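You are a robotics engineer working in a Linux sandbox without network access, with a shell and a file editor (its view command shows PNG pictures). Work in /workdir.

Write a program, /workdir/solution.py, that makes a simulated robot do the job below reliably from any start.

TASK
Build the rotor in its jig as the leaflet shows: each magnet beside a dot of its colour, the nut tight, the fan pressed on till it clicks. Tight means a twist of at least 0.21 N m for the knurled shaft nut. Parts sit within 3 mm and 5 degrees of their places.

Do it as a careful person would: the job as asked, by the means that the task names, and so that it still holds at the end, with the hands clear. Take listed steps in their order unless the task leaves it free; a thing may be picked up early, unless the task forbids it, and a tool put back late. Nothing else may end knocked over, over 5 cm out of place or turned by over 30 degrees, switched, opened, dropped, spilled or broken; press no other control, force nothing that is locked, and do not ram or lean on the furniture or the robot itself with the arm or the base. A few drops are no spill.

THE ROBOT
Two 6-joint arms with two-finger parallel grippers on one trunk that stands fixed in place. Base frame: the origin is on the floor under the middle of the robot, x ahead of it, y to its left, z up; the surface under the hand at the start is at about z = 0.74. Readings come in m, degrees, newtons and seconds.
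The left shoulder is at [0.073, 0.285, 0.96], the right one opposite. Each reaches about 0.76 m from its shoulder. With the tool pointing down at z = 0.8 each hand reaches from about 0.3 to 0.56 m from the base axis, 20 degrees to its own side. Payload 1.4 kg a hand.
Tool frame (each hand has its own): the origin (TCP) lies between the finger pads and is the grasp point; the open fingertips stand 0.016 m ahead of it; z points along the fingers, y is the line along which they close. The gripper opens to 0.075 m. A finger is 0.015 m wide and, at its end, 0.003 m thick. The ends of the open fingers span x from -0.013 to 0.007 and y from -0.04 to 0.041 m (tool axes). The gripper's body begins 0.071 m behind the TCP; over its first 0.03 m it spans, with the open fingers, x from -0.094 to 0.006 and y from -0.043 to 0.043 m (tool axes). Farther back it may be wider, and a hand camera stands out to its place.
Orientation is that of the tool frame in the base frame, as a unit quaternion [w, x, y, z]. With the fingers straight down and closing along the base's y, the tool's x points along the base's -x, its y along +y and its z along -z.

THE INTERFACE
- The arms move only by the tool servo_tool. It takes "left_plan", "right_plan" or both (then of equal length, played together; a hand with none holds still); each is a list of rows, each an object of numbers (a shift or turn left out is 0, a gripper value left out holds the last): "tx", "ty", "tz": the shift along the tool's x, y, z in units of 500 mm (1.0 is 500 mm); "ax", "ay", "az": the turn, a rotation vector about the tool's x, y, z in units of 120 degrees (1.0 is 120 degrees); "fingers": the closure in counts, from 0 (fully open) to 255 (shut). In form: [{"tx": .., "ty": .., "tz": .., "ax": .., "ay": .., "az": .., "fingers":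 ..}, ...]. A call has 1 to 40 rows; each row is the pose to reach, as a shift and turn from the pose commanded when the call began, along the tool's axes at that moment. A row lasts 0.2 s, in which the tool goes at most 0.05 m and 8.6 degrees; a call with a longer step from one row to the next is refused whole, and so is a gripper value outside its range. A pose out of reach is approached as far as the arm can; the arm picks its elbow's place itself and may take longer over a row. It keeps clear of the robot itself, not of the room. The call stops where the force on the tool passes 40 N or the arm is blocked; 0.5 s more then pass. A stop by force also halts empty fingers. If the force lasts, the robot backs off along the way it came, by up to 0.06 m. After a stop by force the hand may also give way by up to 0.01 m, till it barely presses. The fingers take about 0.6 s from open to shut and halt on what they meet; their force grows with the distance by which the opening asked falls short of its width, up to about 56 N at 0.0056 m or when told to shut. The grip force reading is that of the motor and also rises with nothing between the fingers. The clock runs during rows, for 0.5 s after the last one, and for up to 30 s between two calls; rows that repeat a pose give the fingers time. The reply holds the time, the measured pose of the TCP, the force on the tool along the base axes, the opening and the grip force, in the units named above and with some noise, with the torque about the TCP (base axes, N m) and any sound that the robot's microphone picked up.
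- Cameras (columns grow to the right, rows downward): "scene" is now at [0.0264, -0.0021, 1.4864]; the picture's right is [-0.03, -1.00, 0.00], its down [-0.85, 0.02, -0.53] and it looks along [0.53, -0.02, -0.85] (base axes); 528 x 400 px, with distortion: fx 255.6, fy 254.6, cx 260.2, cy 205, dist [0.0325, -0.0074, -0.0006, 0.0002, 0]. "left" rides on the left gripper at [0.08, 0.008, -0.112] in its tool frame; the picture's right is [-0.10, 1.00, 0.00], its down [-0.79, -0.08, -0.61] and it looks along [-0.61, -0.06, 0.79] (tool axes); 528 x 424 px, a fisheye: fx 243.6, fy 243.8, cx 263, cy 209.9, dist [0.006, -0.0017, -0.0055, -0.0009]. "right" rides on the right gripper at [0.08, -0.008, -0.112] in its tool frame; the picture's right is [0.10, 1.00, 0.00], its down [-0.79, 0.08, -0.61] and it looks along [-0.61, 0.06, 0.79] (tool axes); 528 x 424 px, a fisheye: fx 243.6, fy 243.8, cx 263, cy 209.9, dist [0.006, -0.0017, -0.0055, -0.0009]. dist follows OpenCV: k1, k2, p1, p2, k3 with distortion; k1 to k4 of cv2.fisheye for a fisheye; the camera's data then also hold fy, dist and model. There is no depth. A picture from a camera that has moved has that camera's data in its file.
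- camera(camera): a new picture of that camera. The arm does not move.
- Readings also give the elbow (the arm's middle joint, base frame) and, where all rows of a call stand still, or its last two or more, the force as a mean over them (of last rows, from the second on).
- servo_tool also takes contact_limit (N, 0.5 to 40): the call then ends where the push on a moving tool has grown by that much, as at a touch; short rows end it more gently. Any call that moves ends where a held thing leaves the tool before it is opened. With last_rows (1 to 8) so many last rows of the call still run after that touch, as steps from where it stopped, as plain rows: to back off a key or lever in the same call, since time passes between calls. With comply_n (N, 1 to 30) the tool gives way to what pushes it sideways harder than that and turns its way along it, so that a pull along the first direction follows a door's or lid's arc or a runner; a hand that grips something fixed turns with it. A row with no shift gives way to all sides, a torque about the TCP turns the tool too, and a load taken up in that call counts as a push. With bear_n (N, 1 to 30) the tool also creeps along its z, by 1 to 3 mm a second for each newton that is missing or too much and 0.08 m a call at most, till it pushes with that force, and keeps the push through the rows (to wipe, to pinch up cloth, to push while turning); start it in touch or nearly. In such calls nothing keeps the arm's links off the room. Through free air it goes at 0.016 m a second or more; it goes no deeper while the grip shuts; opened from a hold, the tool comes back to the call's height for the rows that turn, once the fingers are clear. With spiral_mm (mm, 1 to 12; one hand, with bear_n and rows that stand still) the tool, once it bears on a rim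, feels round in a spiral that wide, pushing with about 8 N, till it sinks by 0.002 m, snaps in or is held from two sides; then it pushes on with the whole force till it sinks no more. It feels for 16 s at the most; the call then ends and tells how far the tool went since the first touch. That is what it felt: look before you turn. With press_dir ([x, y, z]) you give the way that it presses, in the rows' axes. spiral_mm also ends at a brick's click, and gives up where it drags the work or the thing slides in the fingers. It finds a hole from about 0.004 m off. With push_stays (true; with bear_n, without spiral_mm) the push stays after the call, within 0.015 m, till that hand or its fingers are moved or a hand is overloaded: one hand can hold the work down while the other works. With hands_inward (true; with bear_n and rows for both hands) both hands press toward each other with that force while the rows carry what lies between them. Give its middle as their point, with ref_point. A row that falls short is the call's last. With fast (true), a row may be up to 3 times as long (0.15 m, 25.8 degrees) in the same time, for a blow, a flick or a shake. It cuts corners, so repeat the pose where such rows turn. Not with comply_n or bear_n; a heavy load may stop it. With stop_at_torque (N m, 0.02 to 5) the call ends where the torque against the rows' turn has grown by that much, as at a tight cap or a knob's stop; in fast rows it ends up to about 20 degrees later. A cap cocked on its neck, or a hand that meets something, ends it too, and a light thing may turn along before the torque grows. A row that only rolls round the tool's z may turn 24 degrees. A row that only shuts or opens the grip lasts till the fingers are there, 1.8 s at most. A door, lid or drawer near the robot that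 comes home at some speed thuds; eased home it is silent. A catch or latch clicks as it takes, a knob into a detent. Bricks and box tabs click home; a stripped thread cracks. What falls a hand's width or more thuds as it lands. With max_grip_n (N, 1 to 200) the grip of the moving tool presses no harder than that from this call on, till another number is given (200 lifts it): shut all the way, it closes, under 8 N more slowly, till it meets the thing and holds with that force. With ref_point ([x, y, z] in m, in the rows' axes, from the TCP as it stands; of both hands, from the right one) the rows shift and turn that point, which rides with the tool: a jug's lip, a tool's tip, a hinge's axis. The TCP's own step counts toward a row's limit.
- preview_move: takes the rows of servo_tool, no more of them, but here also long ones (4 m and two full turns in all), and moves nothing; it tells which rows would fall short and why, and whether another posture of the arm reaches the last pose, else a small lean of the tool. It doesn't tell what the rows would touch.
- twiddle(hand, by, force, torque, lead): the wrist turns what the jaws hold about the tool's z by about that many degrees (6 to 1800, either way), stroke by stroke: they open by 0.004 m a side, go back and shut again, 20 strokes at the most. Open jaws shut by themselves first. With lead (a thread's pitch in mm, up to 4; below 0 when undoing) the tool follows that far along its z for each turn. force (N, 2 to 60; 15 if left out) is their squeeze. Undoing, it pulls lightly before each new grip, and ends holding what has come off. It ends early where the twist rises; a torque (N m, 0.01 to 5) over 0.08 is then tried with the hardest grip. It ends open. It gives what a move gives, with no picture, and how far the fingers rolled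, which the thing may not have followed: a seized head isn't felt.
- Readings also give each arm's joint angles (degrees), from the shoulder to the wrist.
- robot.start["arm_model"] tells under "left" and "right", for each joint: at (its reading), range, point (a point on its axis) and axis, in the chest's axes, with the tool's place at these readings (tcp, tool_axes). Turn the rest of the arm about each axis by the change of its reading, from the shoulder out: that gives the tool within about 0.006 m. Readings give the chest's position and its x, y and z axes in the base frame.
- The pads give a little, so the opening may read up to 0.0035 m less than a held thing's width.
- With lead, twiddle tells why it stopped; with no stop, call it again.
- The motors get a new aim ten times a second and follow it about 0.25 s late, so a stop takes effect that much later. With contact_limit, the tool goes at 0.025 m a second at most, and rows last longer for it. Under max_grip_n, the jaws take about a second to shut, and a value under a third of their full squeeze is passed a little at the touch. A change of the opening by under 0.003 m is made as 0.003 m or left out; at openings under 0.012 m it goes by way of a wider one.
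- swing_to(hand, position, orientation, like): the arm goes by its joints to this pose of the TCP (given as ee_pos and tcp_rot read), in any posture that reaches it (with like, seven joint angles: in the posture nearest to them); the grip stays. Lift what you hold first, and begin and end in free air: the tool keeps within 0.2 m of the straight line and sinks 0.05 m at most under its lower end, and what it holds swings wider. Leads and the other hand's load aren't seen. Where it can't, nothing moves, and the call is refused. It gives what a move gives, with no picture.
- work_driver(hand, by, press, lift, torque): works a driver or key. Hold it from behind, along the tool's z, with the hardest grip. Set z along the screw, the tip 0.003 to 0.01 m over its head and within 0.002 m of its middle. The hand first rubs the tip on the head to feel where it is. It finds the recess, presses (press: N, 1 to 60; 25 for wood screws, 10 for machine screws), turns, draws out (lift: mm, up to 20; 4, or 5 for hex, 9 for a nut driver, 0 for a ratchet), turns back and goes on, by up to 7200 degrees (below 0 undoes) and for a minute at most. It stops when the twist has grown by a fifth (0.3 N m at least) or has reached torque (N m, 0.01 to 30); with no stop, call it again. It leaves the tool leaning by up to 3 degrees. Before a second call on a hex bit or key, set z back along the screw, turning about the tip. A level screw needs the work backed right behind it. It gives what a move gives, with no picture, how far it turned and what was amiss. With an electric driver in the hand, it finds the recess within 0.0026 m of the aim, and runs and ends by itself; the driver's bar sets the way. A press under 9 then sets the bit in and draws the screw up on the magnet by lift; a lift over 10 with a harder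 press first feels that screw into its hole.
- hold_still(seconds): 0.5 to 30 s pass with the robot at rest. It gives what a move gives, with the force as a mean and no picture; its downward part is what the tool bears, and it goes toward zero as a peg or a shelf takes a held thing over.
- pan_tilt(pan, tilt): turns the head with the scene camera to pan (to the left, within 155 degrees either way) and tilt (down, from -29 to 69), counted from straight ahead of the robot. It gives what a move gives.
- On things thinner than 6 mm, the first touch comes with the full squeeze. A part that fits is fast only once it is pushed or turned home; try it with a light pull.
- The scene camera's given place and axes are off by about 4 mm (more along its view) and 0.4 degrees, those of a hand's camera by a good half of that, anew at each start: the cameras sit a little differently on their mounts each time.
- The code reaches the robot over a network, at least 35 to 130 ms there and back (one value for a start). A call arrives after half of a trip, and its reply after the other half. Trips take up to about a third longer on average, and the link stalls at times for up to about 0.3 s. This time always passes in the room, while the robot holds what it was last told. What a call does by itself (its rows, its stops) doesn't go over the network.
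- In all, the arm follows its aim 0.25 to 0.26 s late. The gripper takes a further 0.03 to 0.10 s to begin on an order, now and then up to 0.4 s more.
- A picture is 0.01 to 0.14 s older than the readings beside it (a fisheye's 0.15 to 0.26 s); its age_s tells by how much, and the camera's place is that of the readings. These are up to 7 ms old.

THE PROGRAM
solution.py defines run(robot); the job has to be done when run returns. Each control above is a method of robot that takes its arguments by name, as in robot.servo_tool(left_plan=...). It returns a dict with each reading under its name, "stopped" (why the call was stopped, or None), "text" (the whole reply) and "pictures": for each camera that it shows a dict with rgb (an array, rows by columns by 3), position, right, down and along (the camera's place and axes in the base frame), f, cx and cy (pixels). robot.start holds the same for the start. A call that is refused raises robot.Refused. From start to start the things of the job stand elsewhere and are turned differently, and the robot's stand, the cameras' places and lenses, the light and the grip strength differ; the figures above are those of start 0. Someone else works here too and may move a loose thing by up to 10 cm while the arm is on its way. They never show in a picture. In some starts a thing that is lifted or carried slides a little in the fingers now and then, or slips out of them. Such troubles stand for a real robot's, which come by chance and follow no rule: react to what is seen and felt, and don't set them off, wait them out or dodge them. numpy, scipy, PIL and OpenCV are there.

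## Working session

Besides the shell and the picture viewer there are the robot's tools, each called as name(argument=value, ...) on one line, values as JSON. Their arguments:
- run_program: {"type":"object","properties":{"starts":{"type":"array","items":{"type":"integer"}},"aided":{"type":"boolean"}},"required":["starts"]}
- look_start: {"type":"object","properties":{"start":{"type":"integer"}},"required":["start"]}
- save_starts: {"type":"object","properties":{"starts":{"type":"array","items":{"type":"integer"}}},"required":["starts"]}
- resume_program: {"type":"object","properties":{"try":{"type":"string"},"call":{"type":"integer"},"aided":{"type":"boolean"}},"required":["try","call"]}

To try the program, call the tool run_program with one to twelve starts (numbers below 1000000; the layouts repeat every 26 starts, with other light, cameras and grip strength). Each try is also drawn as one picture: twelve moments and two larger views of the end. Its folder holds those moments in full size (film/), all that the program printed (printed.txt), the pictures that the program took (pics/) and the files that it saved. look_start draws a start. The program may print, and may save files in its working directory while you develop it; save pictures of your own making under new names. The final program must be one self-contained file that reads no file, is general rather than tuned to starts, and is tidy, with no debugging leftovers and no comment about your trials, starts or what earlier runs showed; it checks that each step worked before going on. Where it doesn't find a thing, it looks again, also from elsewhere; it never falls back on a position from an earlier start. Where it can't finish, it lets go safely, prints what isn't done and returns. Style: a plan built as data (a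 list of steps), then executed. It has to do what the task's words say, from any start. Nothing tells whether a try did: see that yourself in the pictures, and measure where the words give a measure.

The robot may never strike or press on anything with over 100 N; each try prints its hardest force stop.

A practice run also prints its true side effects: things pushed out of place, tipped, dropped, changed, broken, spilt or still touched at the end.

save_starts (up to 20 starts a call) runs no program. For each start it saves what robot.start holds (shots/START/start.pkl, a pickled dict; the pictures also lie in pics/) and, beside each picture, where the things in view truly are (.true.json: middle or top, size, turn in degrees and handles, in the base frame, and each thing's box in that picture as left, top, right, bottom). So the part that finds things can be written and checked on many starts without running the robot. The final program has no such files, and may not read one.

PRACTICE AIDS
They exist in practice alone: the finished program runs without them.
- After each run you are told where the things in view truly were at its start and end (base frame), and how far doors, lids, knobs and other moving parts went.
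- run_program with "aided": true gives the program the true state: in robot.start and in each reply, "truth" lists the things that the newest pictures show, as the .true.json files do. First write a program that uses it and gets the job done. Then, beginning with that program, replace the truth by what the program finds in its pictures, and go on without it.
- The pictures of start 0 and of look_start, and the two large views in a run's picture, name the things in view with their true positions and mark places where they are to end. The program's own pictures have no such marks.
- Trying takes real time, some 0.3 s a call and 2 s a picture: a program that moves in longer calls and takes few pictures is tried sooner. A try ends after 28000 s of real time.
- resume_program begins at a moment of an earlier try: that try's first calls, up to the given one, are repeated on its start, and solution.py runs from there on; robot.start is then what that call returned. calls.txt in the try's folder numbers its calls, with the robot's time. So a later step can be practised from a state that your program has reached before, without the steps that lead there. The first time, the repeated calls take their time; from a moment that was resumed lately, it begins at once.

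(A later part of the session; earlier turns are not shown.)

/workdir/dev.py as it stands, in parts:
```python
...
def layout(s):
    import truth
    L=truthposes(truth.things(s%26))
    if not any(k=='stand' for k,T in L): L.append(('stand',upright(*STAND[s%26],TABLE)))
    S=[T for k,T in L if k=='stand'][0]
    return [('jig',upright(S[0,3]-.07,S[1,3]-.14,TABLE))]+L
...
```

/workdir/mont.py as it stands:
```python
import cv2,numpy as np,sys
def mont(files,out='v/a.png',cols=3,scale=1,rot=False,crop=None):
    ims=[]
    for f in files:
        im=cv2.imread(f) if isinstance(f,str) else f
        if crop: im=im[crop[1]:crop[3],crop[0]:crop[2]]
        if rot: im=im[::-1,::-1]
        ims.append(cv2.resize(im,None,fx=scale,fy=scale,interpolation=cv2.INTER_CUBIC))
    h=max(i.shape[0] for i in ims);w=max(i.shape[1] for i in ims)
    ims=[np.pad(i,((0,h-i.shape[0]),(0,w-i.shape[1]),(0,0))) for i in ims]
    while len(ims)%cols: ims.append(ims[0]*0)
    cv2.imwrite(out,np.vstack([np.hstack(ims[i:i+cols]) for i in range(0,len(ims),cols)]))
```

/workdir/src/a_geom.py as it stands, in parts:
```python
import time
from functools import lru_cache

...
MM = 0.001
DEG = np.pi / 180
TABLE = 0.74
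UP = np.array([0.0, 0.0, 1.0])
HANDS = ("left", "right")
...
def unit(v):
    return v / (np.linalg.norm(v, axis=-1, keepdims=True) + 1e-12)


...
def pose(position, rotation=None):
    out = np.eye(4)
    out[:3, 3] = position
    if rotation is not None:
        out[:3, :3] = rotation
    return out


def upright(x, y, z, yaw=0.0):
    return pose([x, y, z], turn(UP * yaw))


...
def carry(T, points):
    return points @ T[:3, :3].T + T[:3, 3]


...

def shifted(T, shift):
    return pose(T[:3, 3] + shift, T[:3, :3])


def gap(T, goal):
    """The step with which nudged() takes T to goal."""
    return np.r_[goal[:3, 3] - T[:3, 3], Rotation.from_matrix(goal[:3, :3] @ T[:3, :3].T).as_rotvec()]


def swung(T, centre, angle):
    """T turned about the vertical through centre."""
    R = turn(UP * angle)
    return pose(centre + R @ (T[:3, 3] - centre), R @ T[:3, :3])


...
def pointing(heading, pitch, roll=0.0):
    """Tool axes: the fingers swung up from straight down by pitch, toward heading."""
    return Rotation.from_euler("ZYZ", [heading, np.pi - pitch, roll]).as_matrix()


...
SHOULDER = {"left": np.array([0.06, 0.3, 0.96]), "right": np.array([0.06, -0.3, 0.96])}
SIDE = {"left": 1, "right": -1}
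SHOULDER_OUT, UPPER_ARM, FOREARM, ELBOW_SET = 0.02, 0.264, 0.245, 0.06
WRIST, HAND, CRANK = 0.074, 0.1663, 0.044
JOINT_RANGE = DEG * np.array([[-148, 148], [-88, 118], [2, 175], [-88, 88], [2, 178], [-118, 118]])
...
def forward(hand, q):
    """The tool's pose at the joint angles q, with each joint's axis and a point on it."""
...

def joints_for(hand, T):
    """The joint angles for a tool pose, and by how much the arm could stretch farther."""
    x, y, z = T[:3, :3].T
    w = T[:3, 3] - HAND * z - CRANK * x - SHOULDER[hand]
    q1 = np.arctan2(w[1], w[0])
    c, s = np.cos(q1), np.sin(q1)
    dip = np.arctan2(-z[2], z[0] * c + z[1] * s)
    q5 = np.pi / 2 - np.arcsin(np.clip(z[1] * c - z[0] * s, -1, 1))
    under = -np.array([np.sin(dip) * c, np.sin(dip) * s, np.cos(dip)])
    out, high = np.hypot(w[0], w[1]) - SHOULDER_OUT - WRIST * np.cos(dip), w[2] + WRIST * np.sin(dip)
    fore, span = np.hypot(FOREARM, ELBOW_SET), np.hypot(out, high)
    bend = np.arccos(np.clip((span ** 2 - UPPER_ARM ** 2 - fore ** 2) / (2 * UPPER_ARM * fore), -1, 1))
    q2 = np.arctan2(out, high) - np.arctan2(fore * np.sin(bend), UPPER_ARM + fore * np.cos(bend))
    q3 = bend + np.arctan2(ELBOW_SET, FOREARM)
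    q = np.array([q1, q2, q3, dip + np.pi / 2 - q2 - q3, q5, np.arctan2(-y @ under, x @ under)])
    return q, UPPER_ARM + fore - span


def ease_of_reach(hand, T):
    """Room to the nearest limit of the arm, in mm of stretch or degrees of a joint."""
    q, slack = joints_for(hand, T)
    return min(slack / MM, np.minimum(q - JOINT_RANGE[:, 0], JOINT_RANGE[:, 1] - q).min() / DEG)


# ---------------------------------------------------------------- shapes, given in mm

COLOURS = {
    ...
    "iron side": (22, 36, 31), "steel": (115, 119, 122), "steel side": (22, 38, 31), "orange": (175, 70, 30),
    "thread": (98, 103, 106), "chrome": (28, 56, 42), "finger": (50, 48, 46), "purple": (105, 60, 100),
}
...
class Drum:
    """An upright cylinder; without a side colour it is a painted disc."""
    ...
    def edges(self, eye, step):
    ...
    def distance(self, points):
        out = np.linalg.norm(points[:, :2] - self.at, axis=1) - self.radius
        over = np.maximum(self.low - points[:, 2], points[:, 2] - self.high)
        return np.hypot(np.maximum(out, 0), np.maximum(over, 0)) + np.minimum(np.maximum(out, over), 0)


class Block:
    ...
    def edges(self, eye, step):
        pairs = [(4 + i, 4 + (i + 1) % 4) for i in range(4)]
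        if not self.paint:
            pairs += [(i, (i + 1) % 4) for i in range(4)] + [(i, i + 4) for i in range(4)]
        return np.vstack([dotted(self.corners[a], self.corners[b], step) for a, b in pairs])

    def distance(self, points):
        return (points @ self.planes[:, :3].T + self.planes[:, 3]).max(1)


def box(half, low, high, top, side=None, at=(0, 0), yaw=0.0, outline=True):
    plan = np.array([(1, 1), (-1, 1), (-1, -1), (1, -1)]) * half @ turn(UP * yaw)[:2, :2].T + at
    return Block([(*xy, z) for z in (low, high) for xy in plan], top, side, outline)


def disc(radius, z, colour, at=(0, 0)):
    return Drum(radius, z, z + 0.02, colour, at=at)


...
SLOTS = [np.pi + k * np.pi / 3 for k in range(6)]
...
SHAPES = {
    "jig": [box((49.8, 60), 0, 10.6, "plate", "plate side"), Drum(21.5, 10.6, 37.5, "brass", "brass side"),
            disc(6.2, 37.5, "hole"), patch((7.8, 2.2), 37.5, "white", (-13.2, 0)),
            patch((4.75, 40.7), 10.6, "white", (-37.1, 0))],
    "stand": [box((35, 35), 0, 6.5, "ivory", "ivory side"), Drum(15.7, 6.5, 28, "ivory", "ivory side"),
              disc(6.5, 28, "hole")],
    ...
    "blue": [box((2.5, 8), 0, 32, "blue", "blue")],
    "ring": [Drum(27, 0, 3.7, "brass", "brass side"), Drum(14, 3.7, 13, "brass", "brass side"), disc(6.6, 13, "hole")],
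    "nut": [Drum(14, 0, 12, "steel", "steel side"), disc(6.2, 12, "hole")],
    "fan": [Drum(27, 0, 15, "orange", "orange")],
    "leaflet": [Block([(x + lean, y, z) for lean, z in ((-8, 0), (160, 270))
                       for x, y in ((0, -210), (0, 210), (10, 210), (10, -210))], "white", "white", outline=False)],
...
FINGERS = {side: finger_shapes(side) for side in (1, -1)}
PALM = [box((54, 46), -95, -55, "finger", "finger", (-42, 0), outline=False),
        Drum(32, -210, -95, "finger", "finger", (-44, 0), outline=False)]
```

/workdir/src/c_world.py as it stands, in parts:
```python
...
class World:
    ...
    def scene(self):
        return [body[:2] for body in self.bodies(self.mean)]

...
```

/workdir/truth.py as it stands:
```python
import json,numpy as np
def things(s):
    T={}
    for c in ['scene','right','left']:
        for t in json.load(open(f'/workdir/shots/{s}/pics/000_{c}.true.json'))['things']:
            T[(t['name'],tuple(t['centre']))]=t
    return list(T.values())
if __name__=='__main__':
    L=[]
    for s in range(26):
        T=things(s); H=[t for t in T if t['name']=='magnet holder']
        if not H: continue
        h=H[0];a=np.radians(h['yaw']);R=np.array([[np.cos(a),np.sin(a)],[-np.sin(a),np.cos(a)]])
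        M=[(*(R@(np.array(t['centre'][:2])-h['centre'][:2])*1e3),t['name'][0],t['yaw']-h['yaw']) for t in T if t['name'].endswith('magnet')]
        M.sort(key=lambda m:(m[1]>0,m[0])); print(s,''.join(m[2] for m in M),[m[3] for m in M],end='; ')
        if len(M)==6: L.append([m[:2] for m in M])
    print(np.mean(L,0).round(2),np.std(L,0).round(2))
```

View /workdir/v/a.png

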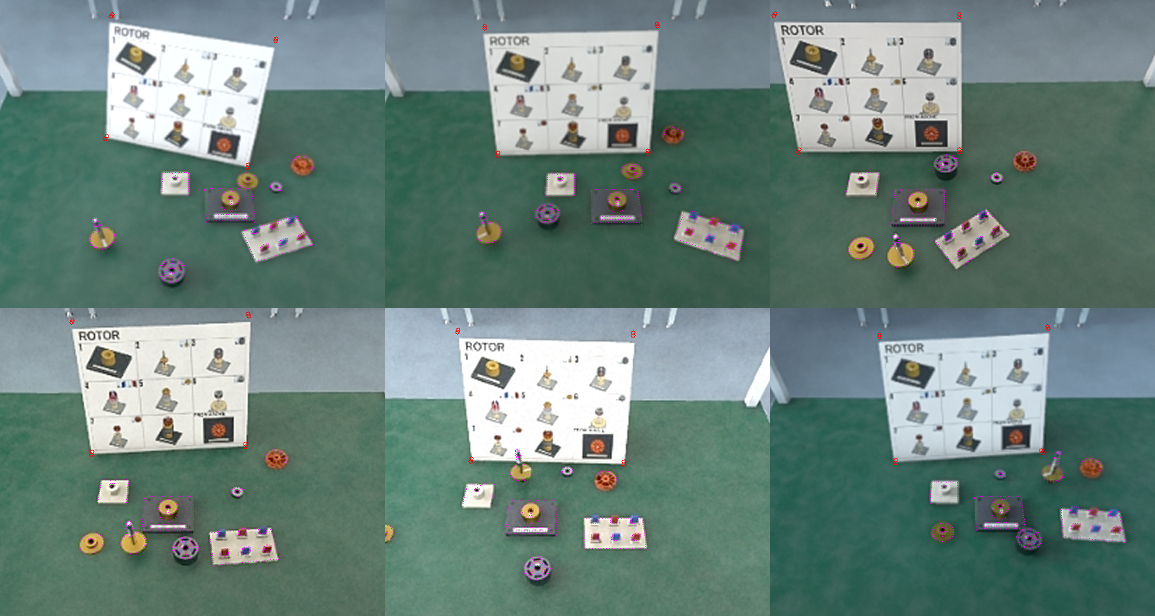

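```bash
cd /workdir; python3 - <<'E'
s=open('src/a_geom.py').read()
a=s.index("def joints_for");b=s.index("# ---------------------------------------------------------------- shapes")
s=s[:a]+'''def joints_for(hand, T):
    """The joint angles for a tool pose or an array of them, and by how much the arm could stretch farther."""
    x, y, z, tcp = np.moveaxis(T[..., :3, :], (-1, -2), (0, 1))
    w = tcp - HAND * z - CRANK * x
    w = [w[i] - SHOULDER[hand][i] for i in range(3)]
    q1 = np.arctan2(w[1], w[0])
    c, s = np.cos(q1), np.sin(q1)
    dip = np.arctan2(-z[2], z[0] * c + z[1] * s)
    q5 = np.pi / 2 - np.arcsin(np.clip(z[1] * c - z[0] * s, -1, 1))
    under = -np.array([np.sin(dip) * c, np.sin(dip) * s, np.cos(dip)])
    out, high = np.hypot(w[0], w[1]) - SHOULDER_OUT - WRIST * np.cos(dip), w[2] + WRIST * np.sin(dip)
    fore, span = np.hypot(FOREARM, ELBOW_SET), np.hypot(out, high)
    bend = np.arccos(np.clip((span ** 2 - UPPER_ARM ** 2 - fore ** 2) / (2 * UPPER_ARM * fore), -1, 1))
    q2 = np.arctan2(out, high) - np.arctan2(fore * np.sin(bend), UPPER_ARM + fore * np.cos(bend))
    q3 = bend + np.arctan2(ELBOW_SET, FOREARM)
    q6 = np.arctan2(-(y * under).sum(0), (x * under).sum(0))
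    return np.stack([q1, q2, q3, dip + np.pi / 2 - q2 - q3, q5, q6], -1), UPPER_ARM + fore - span


def ease_of_reach(hand, T):
    """Room to the nearest limit of the arm, in mm of stretch or degrees of a joint."""
    q, slack = joints_for(hand, T)
    return np.minimum(slack / MM, np.minimum(q - JOINT_RANGE[:, 0], JOINT_RANGE[:, 1] - q).min(-1) / DEG)


'''+s[b:]
s=s.replace('''def shifted(T, shift):
    return pose(T[:3, 3] + shift, T[:3, :3])''','''def shifted(T, shift):
    out = T.copy()
    out[..., :3, 3] += shift
    return out''')
s=s.replace('"purple": (105, 60, 100),','"purple": (90, 70, 92),\n    "brass hole": (34, 22, 2),')
s=s.replace('disc(6.2, 37.5, "hole")','disc(6.2, 37.5, "brass hole")').replace('disc(6.6, 13, "hole")','disc(6.6, 13, "brass hole")')
s=s.replace("(160, 270)","(145, 255)")
s=s.replace('''        Drum(32, -210, -95, "finger", "finger", (-44, 0), outline=False)]
''','''        Drum(32, -220, -95, "finger", "finger", (-44, 0), outline=False)]
CAMERA_ARM = [box((12, 16), -130, -106, "finger", "finger", (88, 0)), box((44, 7), -126, -114, "finger", "finger", (32, 0))]
''')
open('src/a_geom.py','w').write(s)
E
cat > src/f_plan.py <<'E'


# ---------------------------------------------------------------- choosing grips and ways

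Grip = namedtuple("Grip", "tips width room force")
GRIPS = {   # height of the fingertips on the part, its width there, extra opening, squeeze in N
    "shaft": Grip(76 * MM, 12 * MM, 24 * MM, 45),
    "core": Grip(12 * MM, 56 * MM, 19 * MM, 50),
    "ring": Grip(5.5 * MM, 28 * MM, 18 * MM, 35),
    "nut": Grip(2.5 * MM, 28 * MM, 18 * MM, 30),
    "fan": Grip(2.5 * MM, 54 * MM, 18 * MM, 15),
    "edges": Grip(20 * MM, 16 * MM, 12 * MM, 35),
    "faces": Grip(20 * MM, 5 * MM, 14 * MM, 35),
}
Hold = namedtuple("Hold", "cost hand grip tool")   # tool: the tool's pose in the part's axes
PAD, TIP = np.array([0, 0, 9 * MM]), np.array([5.9 * MM, 0, 15.6 * MM])
PITCHES = DEG * np.arange(10, 51, 2.5)
PARKED = {hand: pose([0.22, 0.5 * SIDE[hand], 0.98], pointing(45 * DEG * SIDE[hand], 10 * DEG)) for hand in HANDS}


def cloud(shapes, step):
    return np.vstack([shape.edges(np.ones(3), step)[:, :3] for shape in shapes])


FINGER_CLOUD = {side: np.vstack([cloud(FINGERS[side][:3], 4 * MM), cloud(FINGERS[side][3:], 11 * MM)])
                for side in FINGERS}
BODY_CLOUD = cloud(PALM + CAMERA_ARM, 12 * MM)


def finger_cloud(width):
    return np.vstack([points + [0, side * width / 2, 0] for side, points in FINGER_CLOUD.items()])


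def distances(points, scene, far=25 * MM):
    """How near a cloud of points comes to each body of a scene."""
    out = np.full(len(scene), far)
    low, high = points.min(0), points.max(0)
    for k, (shapes, T) in enumerate(scene):
        for shape in shapes:
            middle = carry(T, shape.middle)
            if np.linalg.norm(middle - np.clip(middle, low, high)) < shape.bound + far:
                out[k] = min(out[k], shape.distance((points - T[:3, 3]) @ T[:3, :3]).min())
    return out


def gripping(grip, heading, pitch):
    """The tool's pose in the axes of an upright part that it grips."""
    R = pointing(heading, pitch)
    return pose(np.r_[-(R @ PAD)[:2], grip.tips - (R @ TIP)[2]], R)


def strain(hand, T):
    """The cost of working at the arm's limits."""
    ease = ease_of_reach(hand, T)
    return np.where(ease > 4, 60 / np.maximum(ease, 4) - 1.5, np.inf).clip(0)


def crowding(T, width, scene):
    """The cost of the hand's nearness to things."""
    body = carry(T, BODY_CLOUD)
    room = np.r_[distances(carry(T, finger_cloud(width)), scene), distances(body, scene) - 3 * MM,
                 body[:, 2].min() - TABLE]
    return np.inf if room.min() < 0.5 * MM else 12 * np.exp(-room / (3 * MM)).sum()


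def best_hold(ends, grips, scene, hands=HANDS):
    """The easiest hold on a part that serves at each of ends, given as (pose, rise from it, share of the opening).

    grips lists (grip, headings in the part's axes)."""
    options = []
    for grip, headings in grips:
        tools = np.array([gripping(grip, heading, pitch) for heading in headings for pitch in PITCHES])
        for hand in hands:
            cost = np.tile(((PITCHES / DEG - 25) / 15) ** 2, len(headings))
            for T, rise, _ in ends:
                cost = cost + np.maximum(strain(hand, T @ tools), strain(hand, shifted(T @ tools, UP * rise)))
            options += [Hold(c, hand, grip, tool) for c, tool in zip(cost, tools) if c < np.inf]
    best = Hold(np.inf, None, None, None)
    for hold in sorted(options, key=lambda option: option.cost):
        cost = hold.cost
        for T, _, share in ends:
            if cost < best.cost:
                cost += crowding(T @ hold.tool, hold.grip.width + share * hold.grip.room, scene)
        best = min(best, hold._replace(cost=cost), key=lambda option: option.cost)
    return best


def between(hand, start, goal, step, angle):
    """Poses from start, left out, to goal, along a straight line of the joints."""
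    q0, q1 = joints_for(hand, start)[0], joints_for(hand, goal)[0]
    poses = np.array([forward(hand, q0 + (q1 - q0) * share)[0] for share in np.linspace(0, 1, 7)])
    legs = np.array([gap(a, b) for a, b in zip(poses, poses[1:])])
    count = 6 * max(np.linalg.norm(legs[:, :3], axis=1).max() / step, np.linalg.norm(legs[:, 3:], axis=1).max() / angle)
    return [forward(hand, q0 + (q1 - q0) * share)[0] for share in np.linspace(0, 1, int(count) + 2)[1:]]


def lifted(hand, T, height):
    """T raised to a height, and drawn toward the shoulder as far as the arm needs for it."""
    back = unit((SHOULDER[hand] - T[:3, 3]) * [1, 1, 0])
    choices = [shifted(T, UP * max(height - T[2, 3], 0) + back * far) for far in np.arange(0, 0.15, 0.01)]
    return max(choices, key=lambda choice: min(ease_of_reach(hand, choice), 12))


def route(hand, start, goal, points, scene):
    """The corners of a low way for the hand's cloud of points that keeps clear of a scene."""
    def room(T):
        cloud_there = carry(T, points)
        return min(distances(cloud_there, scene).min(), cloud_there[:, 2].min() - TABLE)

    def tightness(corners):
        worst = 0.0
        for a, b in zip([start] + corners, corners):
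            for T in between(hand, a, b, 12 * MM, 5 * DEG):
                needed = min(own + 0.25 * np.linalg.norm(T[:3, 3] - end[:3, 3]) for end, own in ends)
                worst = max(worst, min(needed, 22 * MM) - room(T))
        return worst

    ends = [(T, min(room(T), 8 * MM) - 2 * MM) for T in (start, goal)]
    ways = [[goal]] + [[lifted(hand, T, height) for T in (start, goal) if T[2, 3] < height] + [goal]
                       for height in np.arange(0.82, 1.05, 0.03)]
    tried = []
    for corners in ways:
        tried.append((tightness(corners), corners))
        if tried[-1][0] <= 0:
            break
    return min(tried, key=lambda way: way[0])[1]
E
sed -i 's/^from functools import lru_cache/from collections import namedtuple/' src/a_geom.py
cat > t8.py <<'E'
from dev import *
import truth
ROUND=DEG*np.arange(-180,180,5)
def desc(h,ends):
    if h.hand is None: return '--------'
    T=[e[0]@h.tool for e in ends];hd=lambda T:round(np.arctan2(-T[0,1],T[1,1])/DEG)
    return f"{h.hand[0]}{'f' if h.grip.width<.006 else ''}{h.cost:.0f}(p{round(np.arccos(-T[0][2,2])/DEG)},{','.join(str(hd(t)) for t in T)})"
for s in range(26):
    if s==23: continue
    t=time.time();L=layout(s);J=L[0][1];out=[]
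    sc=lambda skip:[(SHAPES[k],T) for k,T in L if k not in skip]
    P=dict(L);at=lambda z,r=0,a=0:J@upright(r*np.cos(a),r*np.sin(a),z*MM,a)
    e=[(P['shaft'],.01,1),(at(5.5),.04,1)];out.append('sh '+desc(best_hold(e,[(GRIPS['shaft'],ROUND)],sc(['shaft'])),e))
    st=[(SHAPES['shaft'],at(5.5))]
    e=[(P['core'],.01,1),(at(42),.088,.5)];out.append('co '+desc(best_hold(e,[(GRIPS['core'],ROUND)],sc(['shaft','core'])+st),e))
    st+=[(SHAPES['core'],at(42))]
    for i,a in enumerate(SLOTS):
        c=['red','blue'][i%2];R=[]
        for k,T in L:
            if k==c:
              for flip in (0,np.pi):
                e=[(T,.02,1),(swung(at(58,.0207,a),at(58,.0207,a)[:3,3],flip),.025,.5)]
                h=best_hold(e,[(GRIPS['edges'],[0,np.pi]),(GRIPS['faces'],[np.pi/2,-np.pi/2])],[(SHAPES[k2],T2) for k2,T2 in L if T2 is not T and k2 not in('shaft','core')]+st);R.append((h.cost,desc(h,e)))
        out.append(min(R)[1]+'/%d'%sum(r[0]<np.inf for r in R))
    for k in ('ring','nut','fan'):
        e=[(P[k],.01,1)];out.append(k[0]+' '+desc(best_hold(e,[(GRIPS[k],ROUND)],sc(['shaft','core',k])+st),e))
    print(s,'%.0fs'%(time.time()-t),' '.join(out))
E
python3 t8.py
```

```text
0 3s sh r2(p40,56,30) co r0(p25,14,25) r5(p30,19,0)/6 r5(p30,19,60)/6 rf8(p33,-71,30)/6 r5(p25,19,0)/6 r6(p25,19,60)/6 rf8(p33,-71,30)/6 r r1(p30,-15) n r0(p25,17) f r1(p35,-2)
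1 2s sh l2(p45,-81,-20) co r1(p30,16,25) r5(p30,-22,0)/6 r5(p30,-22,60)/6 rf7(p33,68,30)/5 r5(p25,-22,0)/4 r6(p25,-22,60)/6 rf7(p33,68,30)/5 r r1(p38,28) n r0(p25,37) f --------
2 2s sh l0(p25,-10,-50) co l4(p48,-54,10) l5(p28,35,0)/6 r5(p40,35,60)/4 l6(p25,35,-60)/6 l5(p25,35,0)/4 lf7(p33,-55,-30)/4 l5(p30,35,-60)/5 r l0(p25,36) n r1(p35,18) f r1(p40,13)
3 1s sh l17(p33,-127,40) co l1(p30,-112,5) l5(p30,4,0)/3 r5(p35,4,60)/6 l6(p30,4,-60)/6 l6(p30,4,0)/3 lf7(p33,-86,-30)/3 l5(p33,4,-60)/6 r l0(p25,-84) n r0(p28,16) f r3(p48,5)
4 1s sh l3(p47,21,-90) co l5(p30,-128,45) l5(p30,0,0)/3 r5(p40,0,60)/3 l6(p28,0,-60)/6 l7(p35,0,0)/3 lf7(p33,-90,-30)/3 l5(p38,0,-60)/4 r l0(p25,52) n -------- f r2(p43,42)
5 2s sh r1(p35,-12,60) co r3(p38,-44,85) r5(p30,-5,0)/6 r5(p30,-5,60)/6 rf8(p32,85,30)/6 r5(p25,-5,0)/6 r6(p25,-5,60)/6 rf8(p32,85,30)/6 r l0(p25,-102) n r2(p40,23) f r2(p45,24)
6 1s sh l1(p35,24,-30) co l2(p40,65,-55) l5(p33,32,0)/4 r6(p43,32,60)/3 l8(p43,32,-60)/6 l7(p40,32,0)/3 lf8(p40,-58,-30)/3 l5(p35,32,-60)/5 r l0(p25,-7) n r1(p38,26) f r1(p35,15)
7 1s sh l1(p30,-33,-20) co l1(p38,36,-60) l5(p35,18,0)/3 r7(p50,18,60)/3 l7(p38,18,-60)/6 l7(p38,18,0)/2 lf7(p33,-72,-30)/3 l6(p40,18,-60)/6 r l0(p25,-58) n r9(p50,36) f r2(p45,43)
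8 3s sh -------- co r2(p35,115,-35) r5(p28,32,0)/6 r5(p30,32,60)/6 r7(p25,32,-60)/6 r5(p25,32,0)/6 r5(p25,32,60)/6 l6(p30,32,-60)/6 r l0(p25,-119) n r0(p25,-13) f r0(p25,-41)
9 2s sh l0(p30,-17,-30) co l1(p33,-71,-35) r5(p30,6,0)/5 r5(p30,6,60)/6 l7(p35,6,-60)/6 r7(p38,6,0)/4 r7(p35,6,60)/6 l6(p40,6,-60)/6 r l4(p48,-48) n r0(p25,7) f r0(p25,-36)
10 2s sh l2(p28,-108,40) co l0(p25,52,-25) l5(p30,30,0)/5 r5(p40,30,60)/3 l6(p25,30,-60)/6 l6(p25,30,0)/3 lf7(p33,-60,-30)/4 l5(p30,30,-60)/5 r l0(p25,-75) n l3(p33,-27) f r2(p43,30)
11 2s sh l0(p25,-101,-50) co l1(p30,-24,-50) l5(p30,17,0)/5 r5(p33,17,60)/5 l5(p25,17,-60)/6 l6(p25,17,0)/5 l7(p25,17,60)/5 l5(p30,17,-60)/6 r l0(p25,-58) n l1(p30,-8) f r0(p30,35)
12 1s sh l0(p30,-83,25) co l2(p33,-71,40) l5(p30,-36,0)/3 r5(p40,-36,60)/3 l6(p28,-36,-60)/3 l6(p28,-36,0)/3 r9(p48,-36,60)/3 l5(p30,-36,-60)/3 r l0(p25,-102) n r2(p40,47) f r1(p38,12)
13 2s sh -------- co l1(p33,65,-45) r5(p30,24,0)/6 r5(p30,24,60)/6 rf8(p32,-66,30)/6 r7(p38,24,0)/6 r7(p35,24,60)/4 lf8(p45,-66,30)/6 r l0(p25,-107) n r0(p25,9) f r1(p35,8)
14 3s sh l1(p30,-85,20) co l2(p33,-105,25) l5(p30,3,0)/5 r5(p30,3,60)/6 l6(p25,3,-60)/6 r6(p28,3,0)/4 r6(p25,3,60)/6 l5(p30,3,-60)/6 r l0(p25,-8) n r0(p28,9) f r0(p25,31)
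15 2s sh l0(p30,-9,-30) co l1(p33,42,-35) r5(p30,6,0)/3 r5(p30,6,60)/6 l7(p35,6,-60)/6 r7(p38,6,0)/3 r7(p35,6,60)/6 l5(p30,6,-60)/6 r l0(p25,-82) n r0(p33,15) f r0(p28,-3)
16 2s sh l2(p43,52,-40) co r2(p33,115,-35) r5(p30,7,0)/6 r5(p30,7,60)/6 rf8(p33,-83,30)/6 r5(p25,7,0)/6 r6(p25,7,60)/6 rf8(p33,-83,30)/6 r l0(p25,-102) n -------- f r0(p33,11)
17 2s sh r0(p30,64,30) co r2(p35,116,0) r5(p30,19,0)/6 r5(p30,19,60)/6 rf8(p33,-71,30)/6 r7(p38,19,0)/6 r7(p35,19,60)/4 lf8(p45,-71,30)/6 r l0(p25,-11) n r1(p38,20) f r0(p25,49)
18 1s sh l1(p35,-96,10) co l3(p43,-97,30) l5(p30,-25,0)/3 r7(p50,-25,60)/3 l7(p38,-25,-60)/6 l7(p35,-25,0)/3 lf8(p33,-115,-30)/4 l5(p33,-25,-60)/5 r l0(p25,-95) n -------- f r1(p40,41)
19 1s sh -------- co -------- l5(p40,-3,0)/3 r5(p40,-3,60)/6 rf8(p40,87,30)/3 l9(p48,-3,0)/3 lf8(p40,-93,-30)/3 l5(p40,-3,-60)/6 r l0(p25,-87) n r5(p50,19) f r0(p33,-2)
20 2s sh -------- co r0(p25,34,25) r5(p30,5,0)/6 r5(p30,5,60)/6 rf8(p32,-85,30)/6 r5(p25,5,0)/5 r6(p25,5,60)/6 rf8(p32,-85,30)/6 r l0(p25,-86) n r1(p30,28) f r1(p35,4)
21 3s sh l0(p25,-95,-30) co r1(p38,-12,35) l5(p30,-6,0)/3 r5(p33,-6,60)/6 l5(p25,-6,-60)/6 l5(p25,-6,0)/6 l7(p25,-6,60)/6 l5(p30,-6,-60)/6 r l0(p25,-67) n l1(p30,-35) f r0(p25,-52)
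22 1s sh -------- co l1(p33,-41,-35) r5(p30,-3,0)/5 r5(p30,-3,60)/6 l7(p40,-3,-60)/6 r7(p38,-3,0)/3 r7(p35,-3,60)/6 l7(p48,-3,-60)/6 r l0(p25,-78) n r0(p25,-53) f r0(p25,0)
24 2s sh r3(p47,-3,90) co r2(p33,-42,80) r5(p30,36,0)/6 r5(p30,36,60)/6 rf7(p33,-54,30)/6 r5(p25,36,0)/6 r6(p25,36,60)/5 rf7(p33,-54,30)/6 r l0(p25,38) n r3(p28,-1) f r0(p25,-14)
25 2s sh -------- co l0(p28,-5,-15) l5(p30,17,0)/4 r5(p35,17,60)/6 l6(p30,17,-60)/6 l6(p30,17,0)/3 lf7(p33,-73,-30)/3 l5(p30,17,-60)/6 r l0(p25,-68) n r3(p48,43) f r2(p43,23)
```

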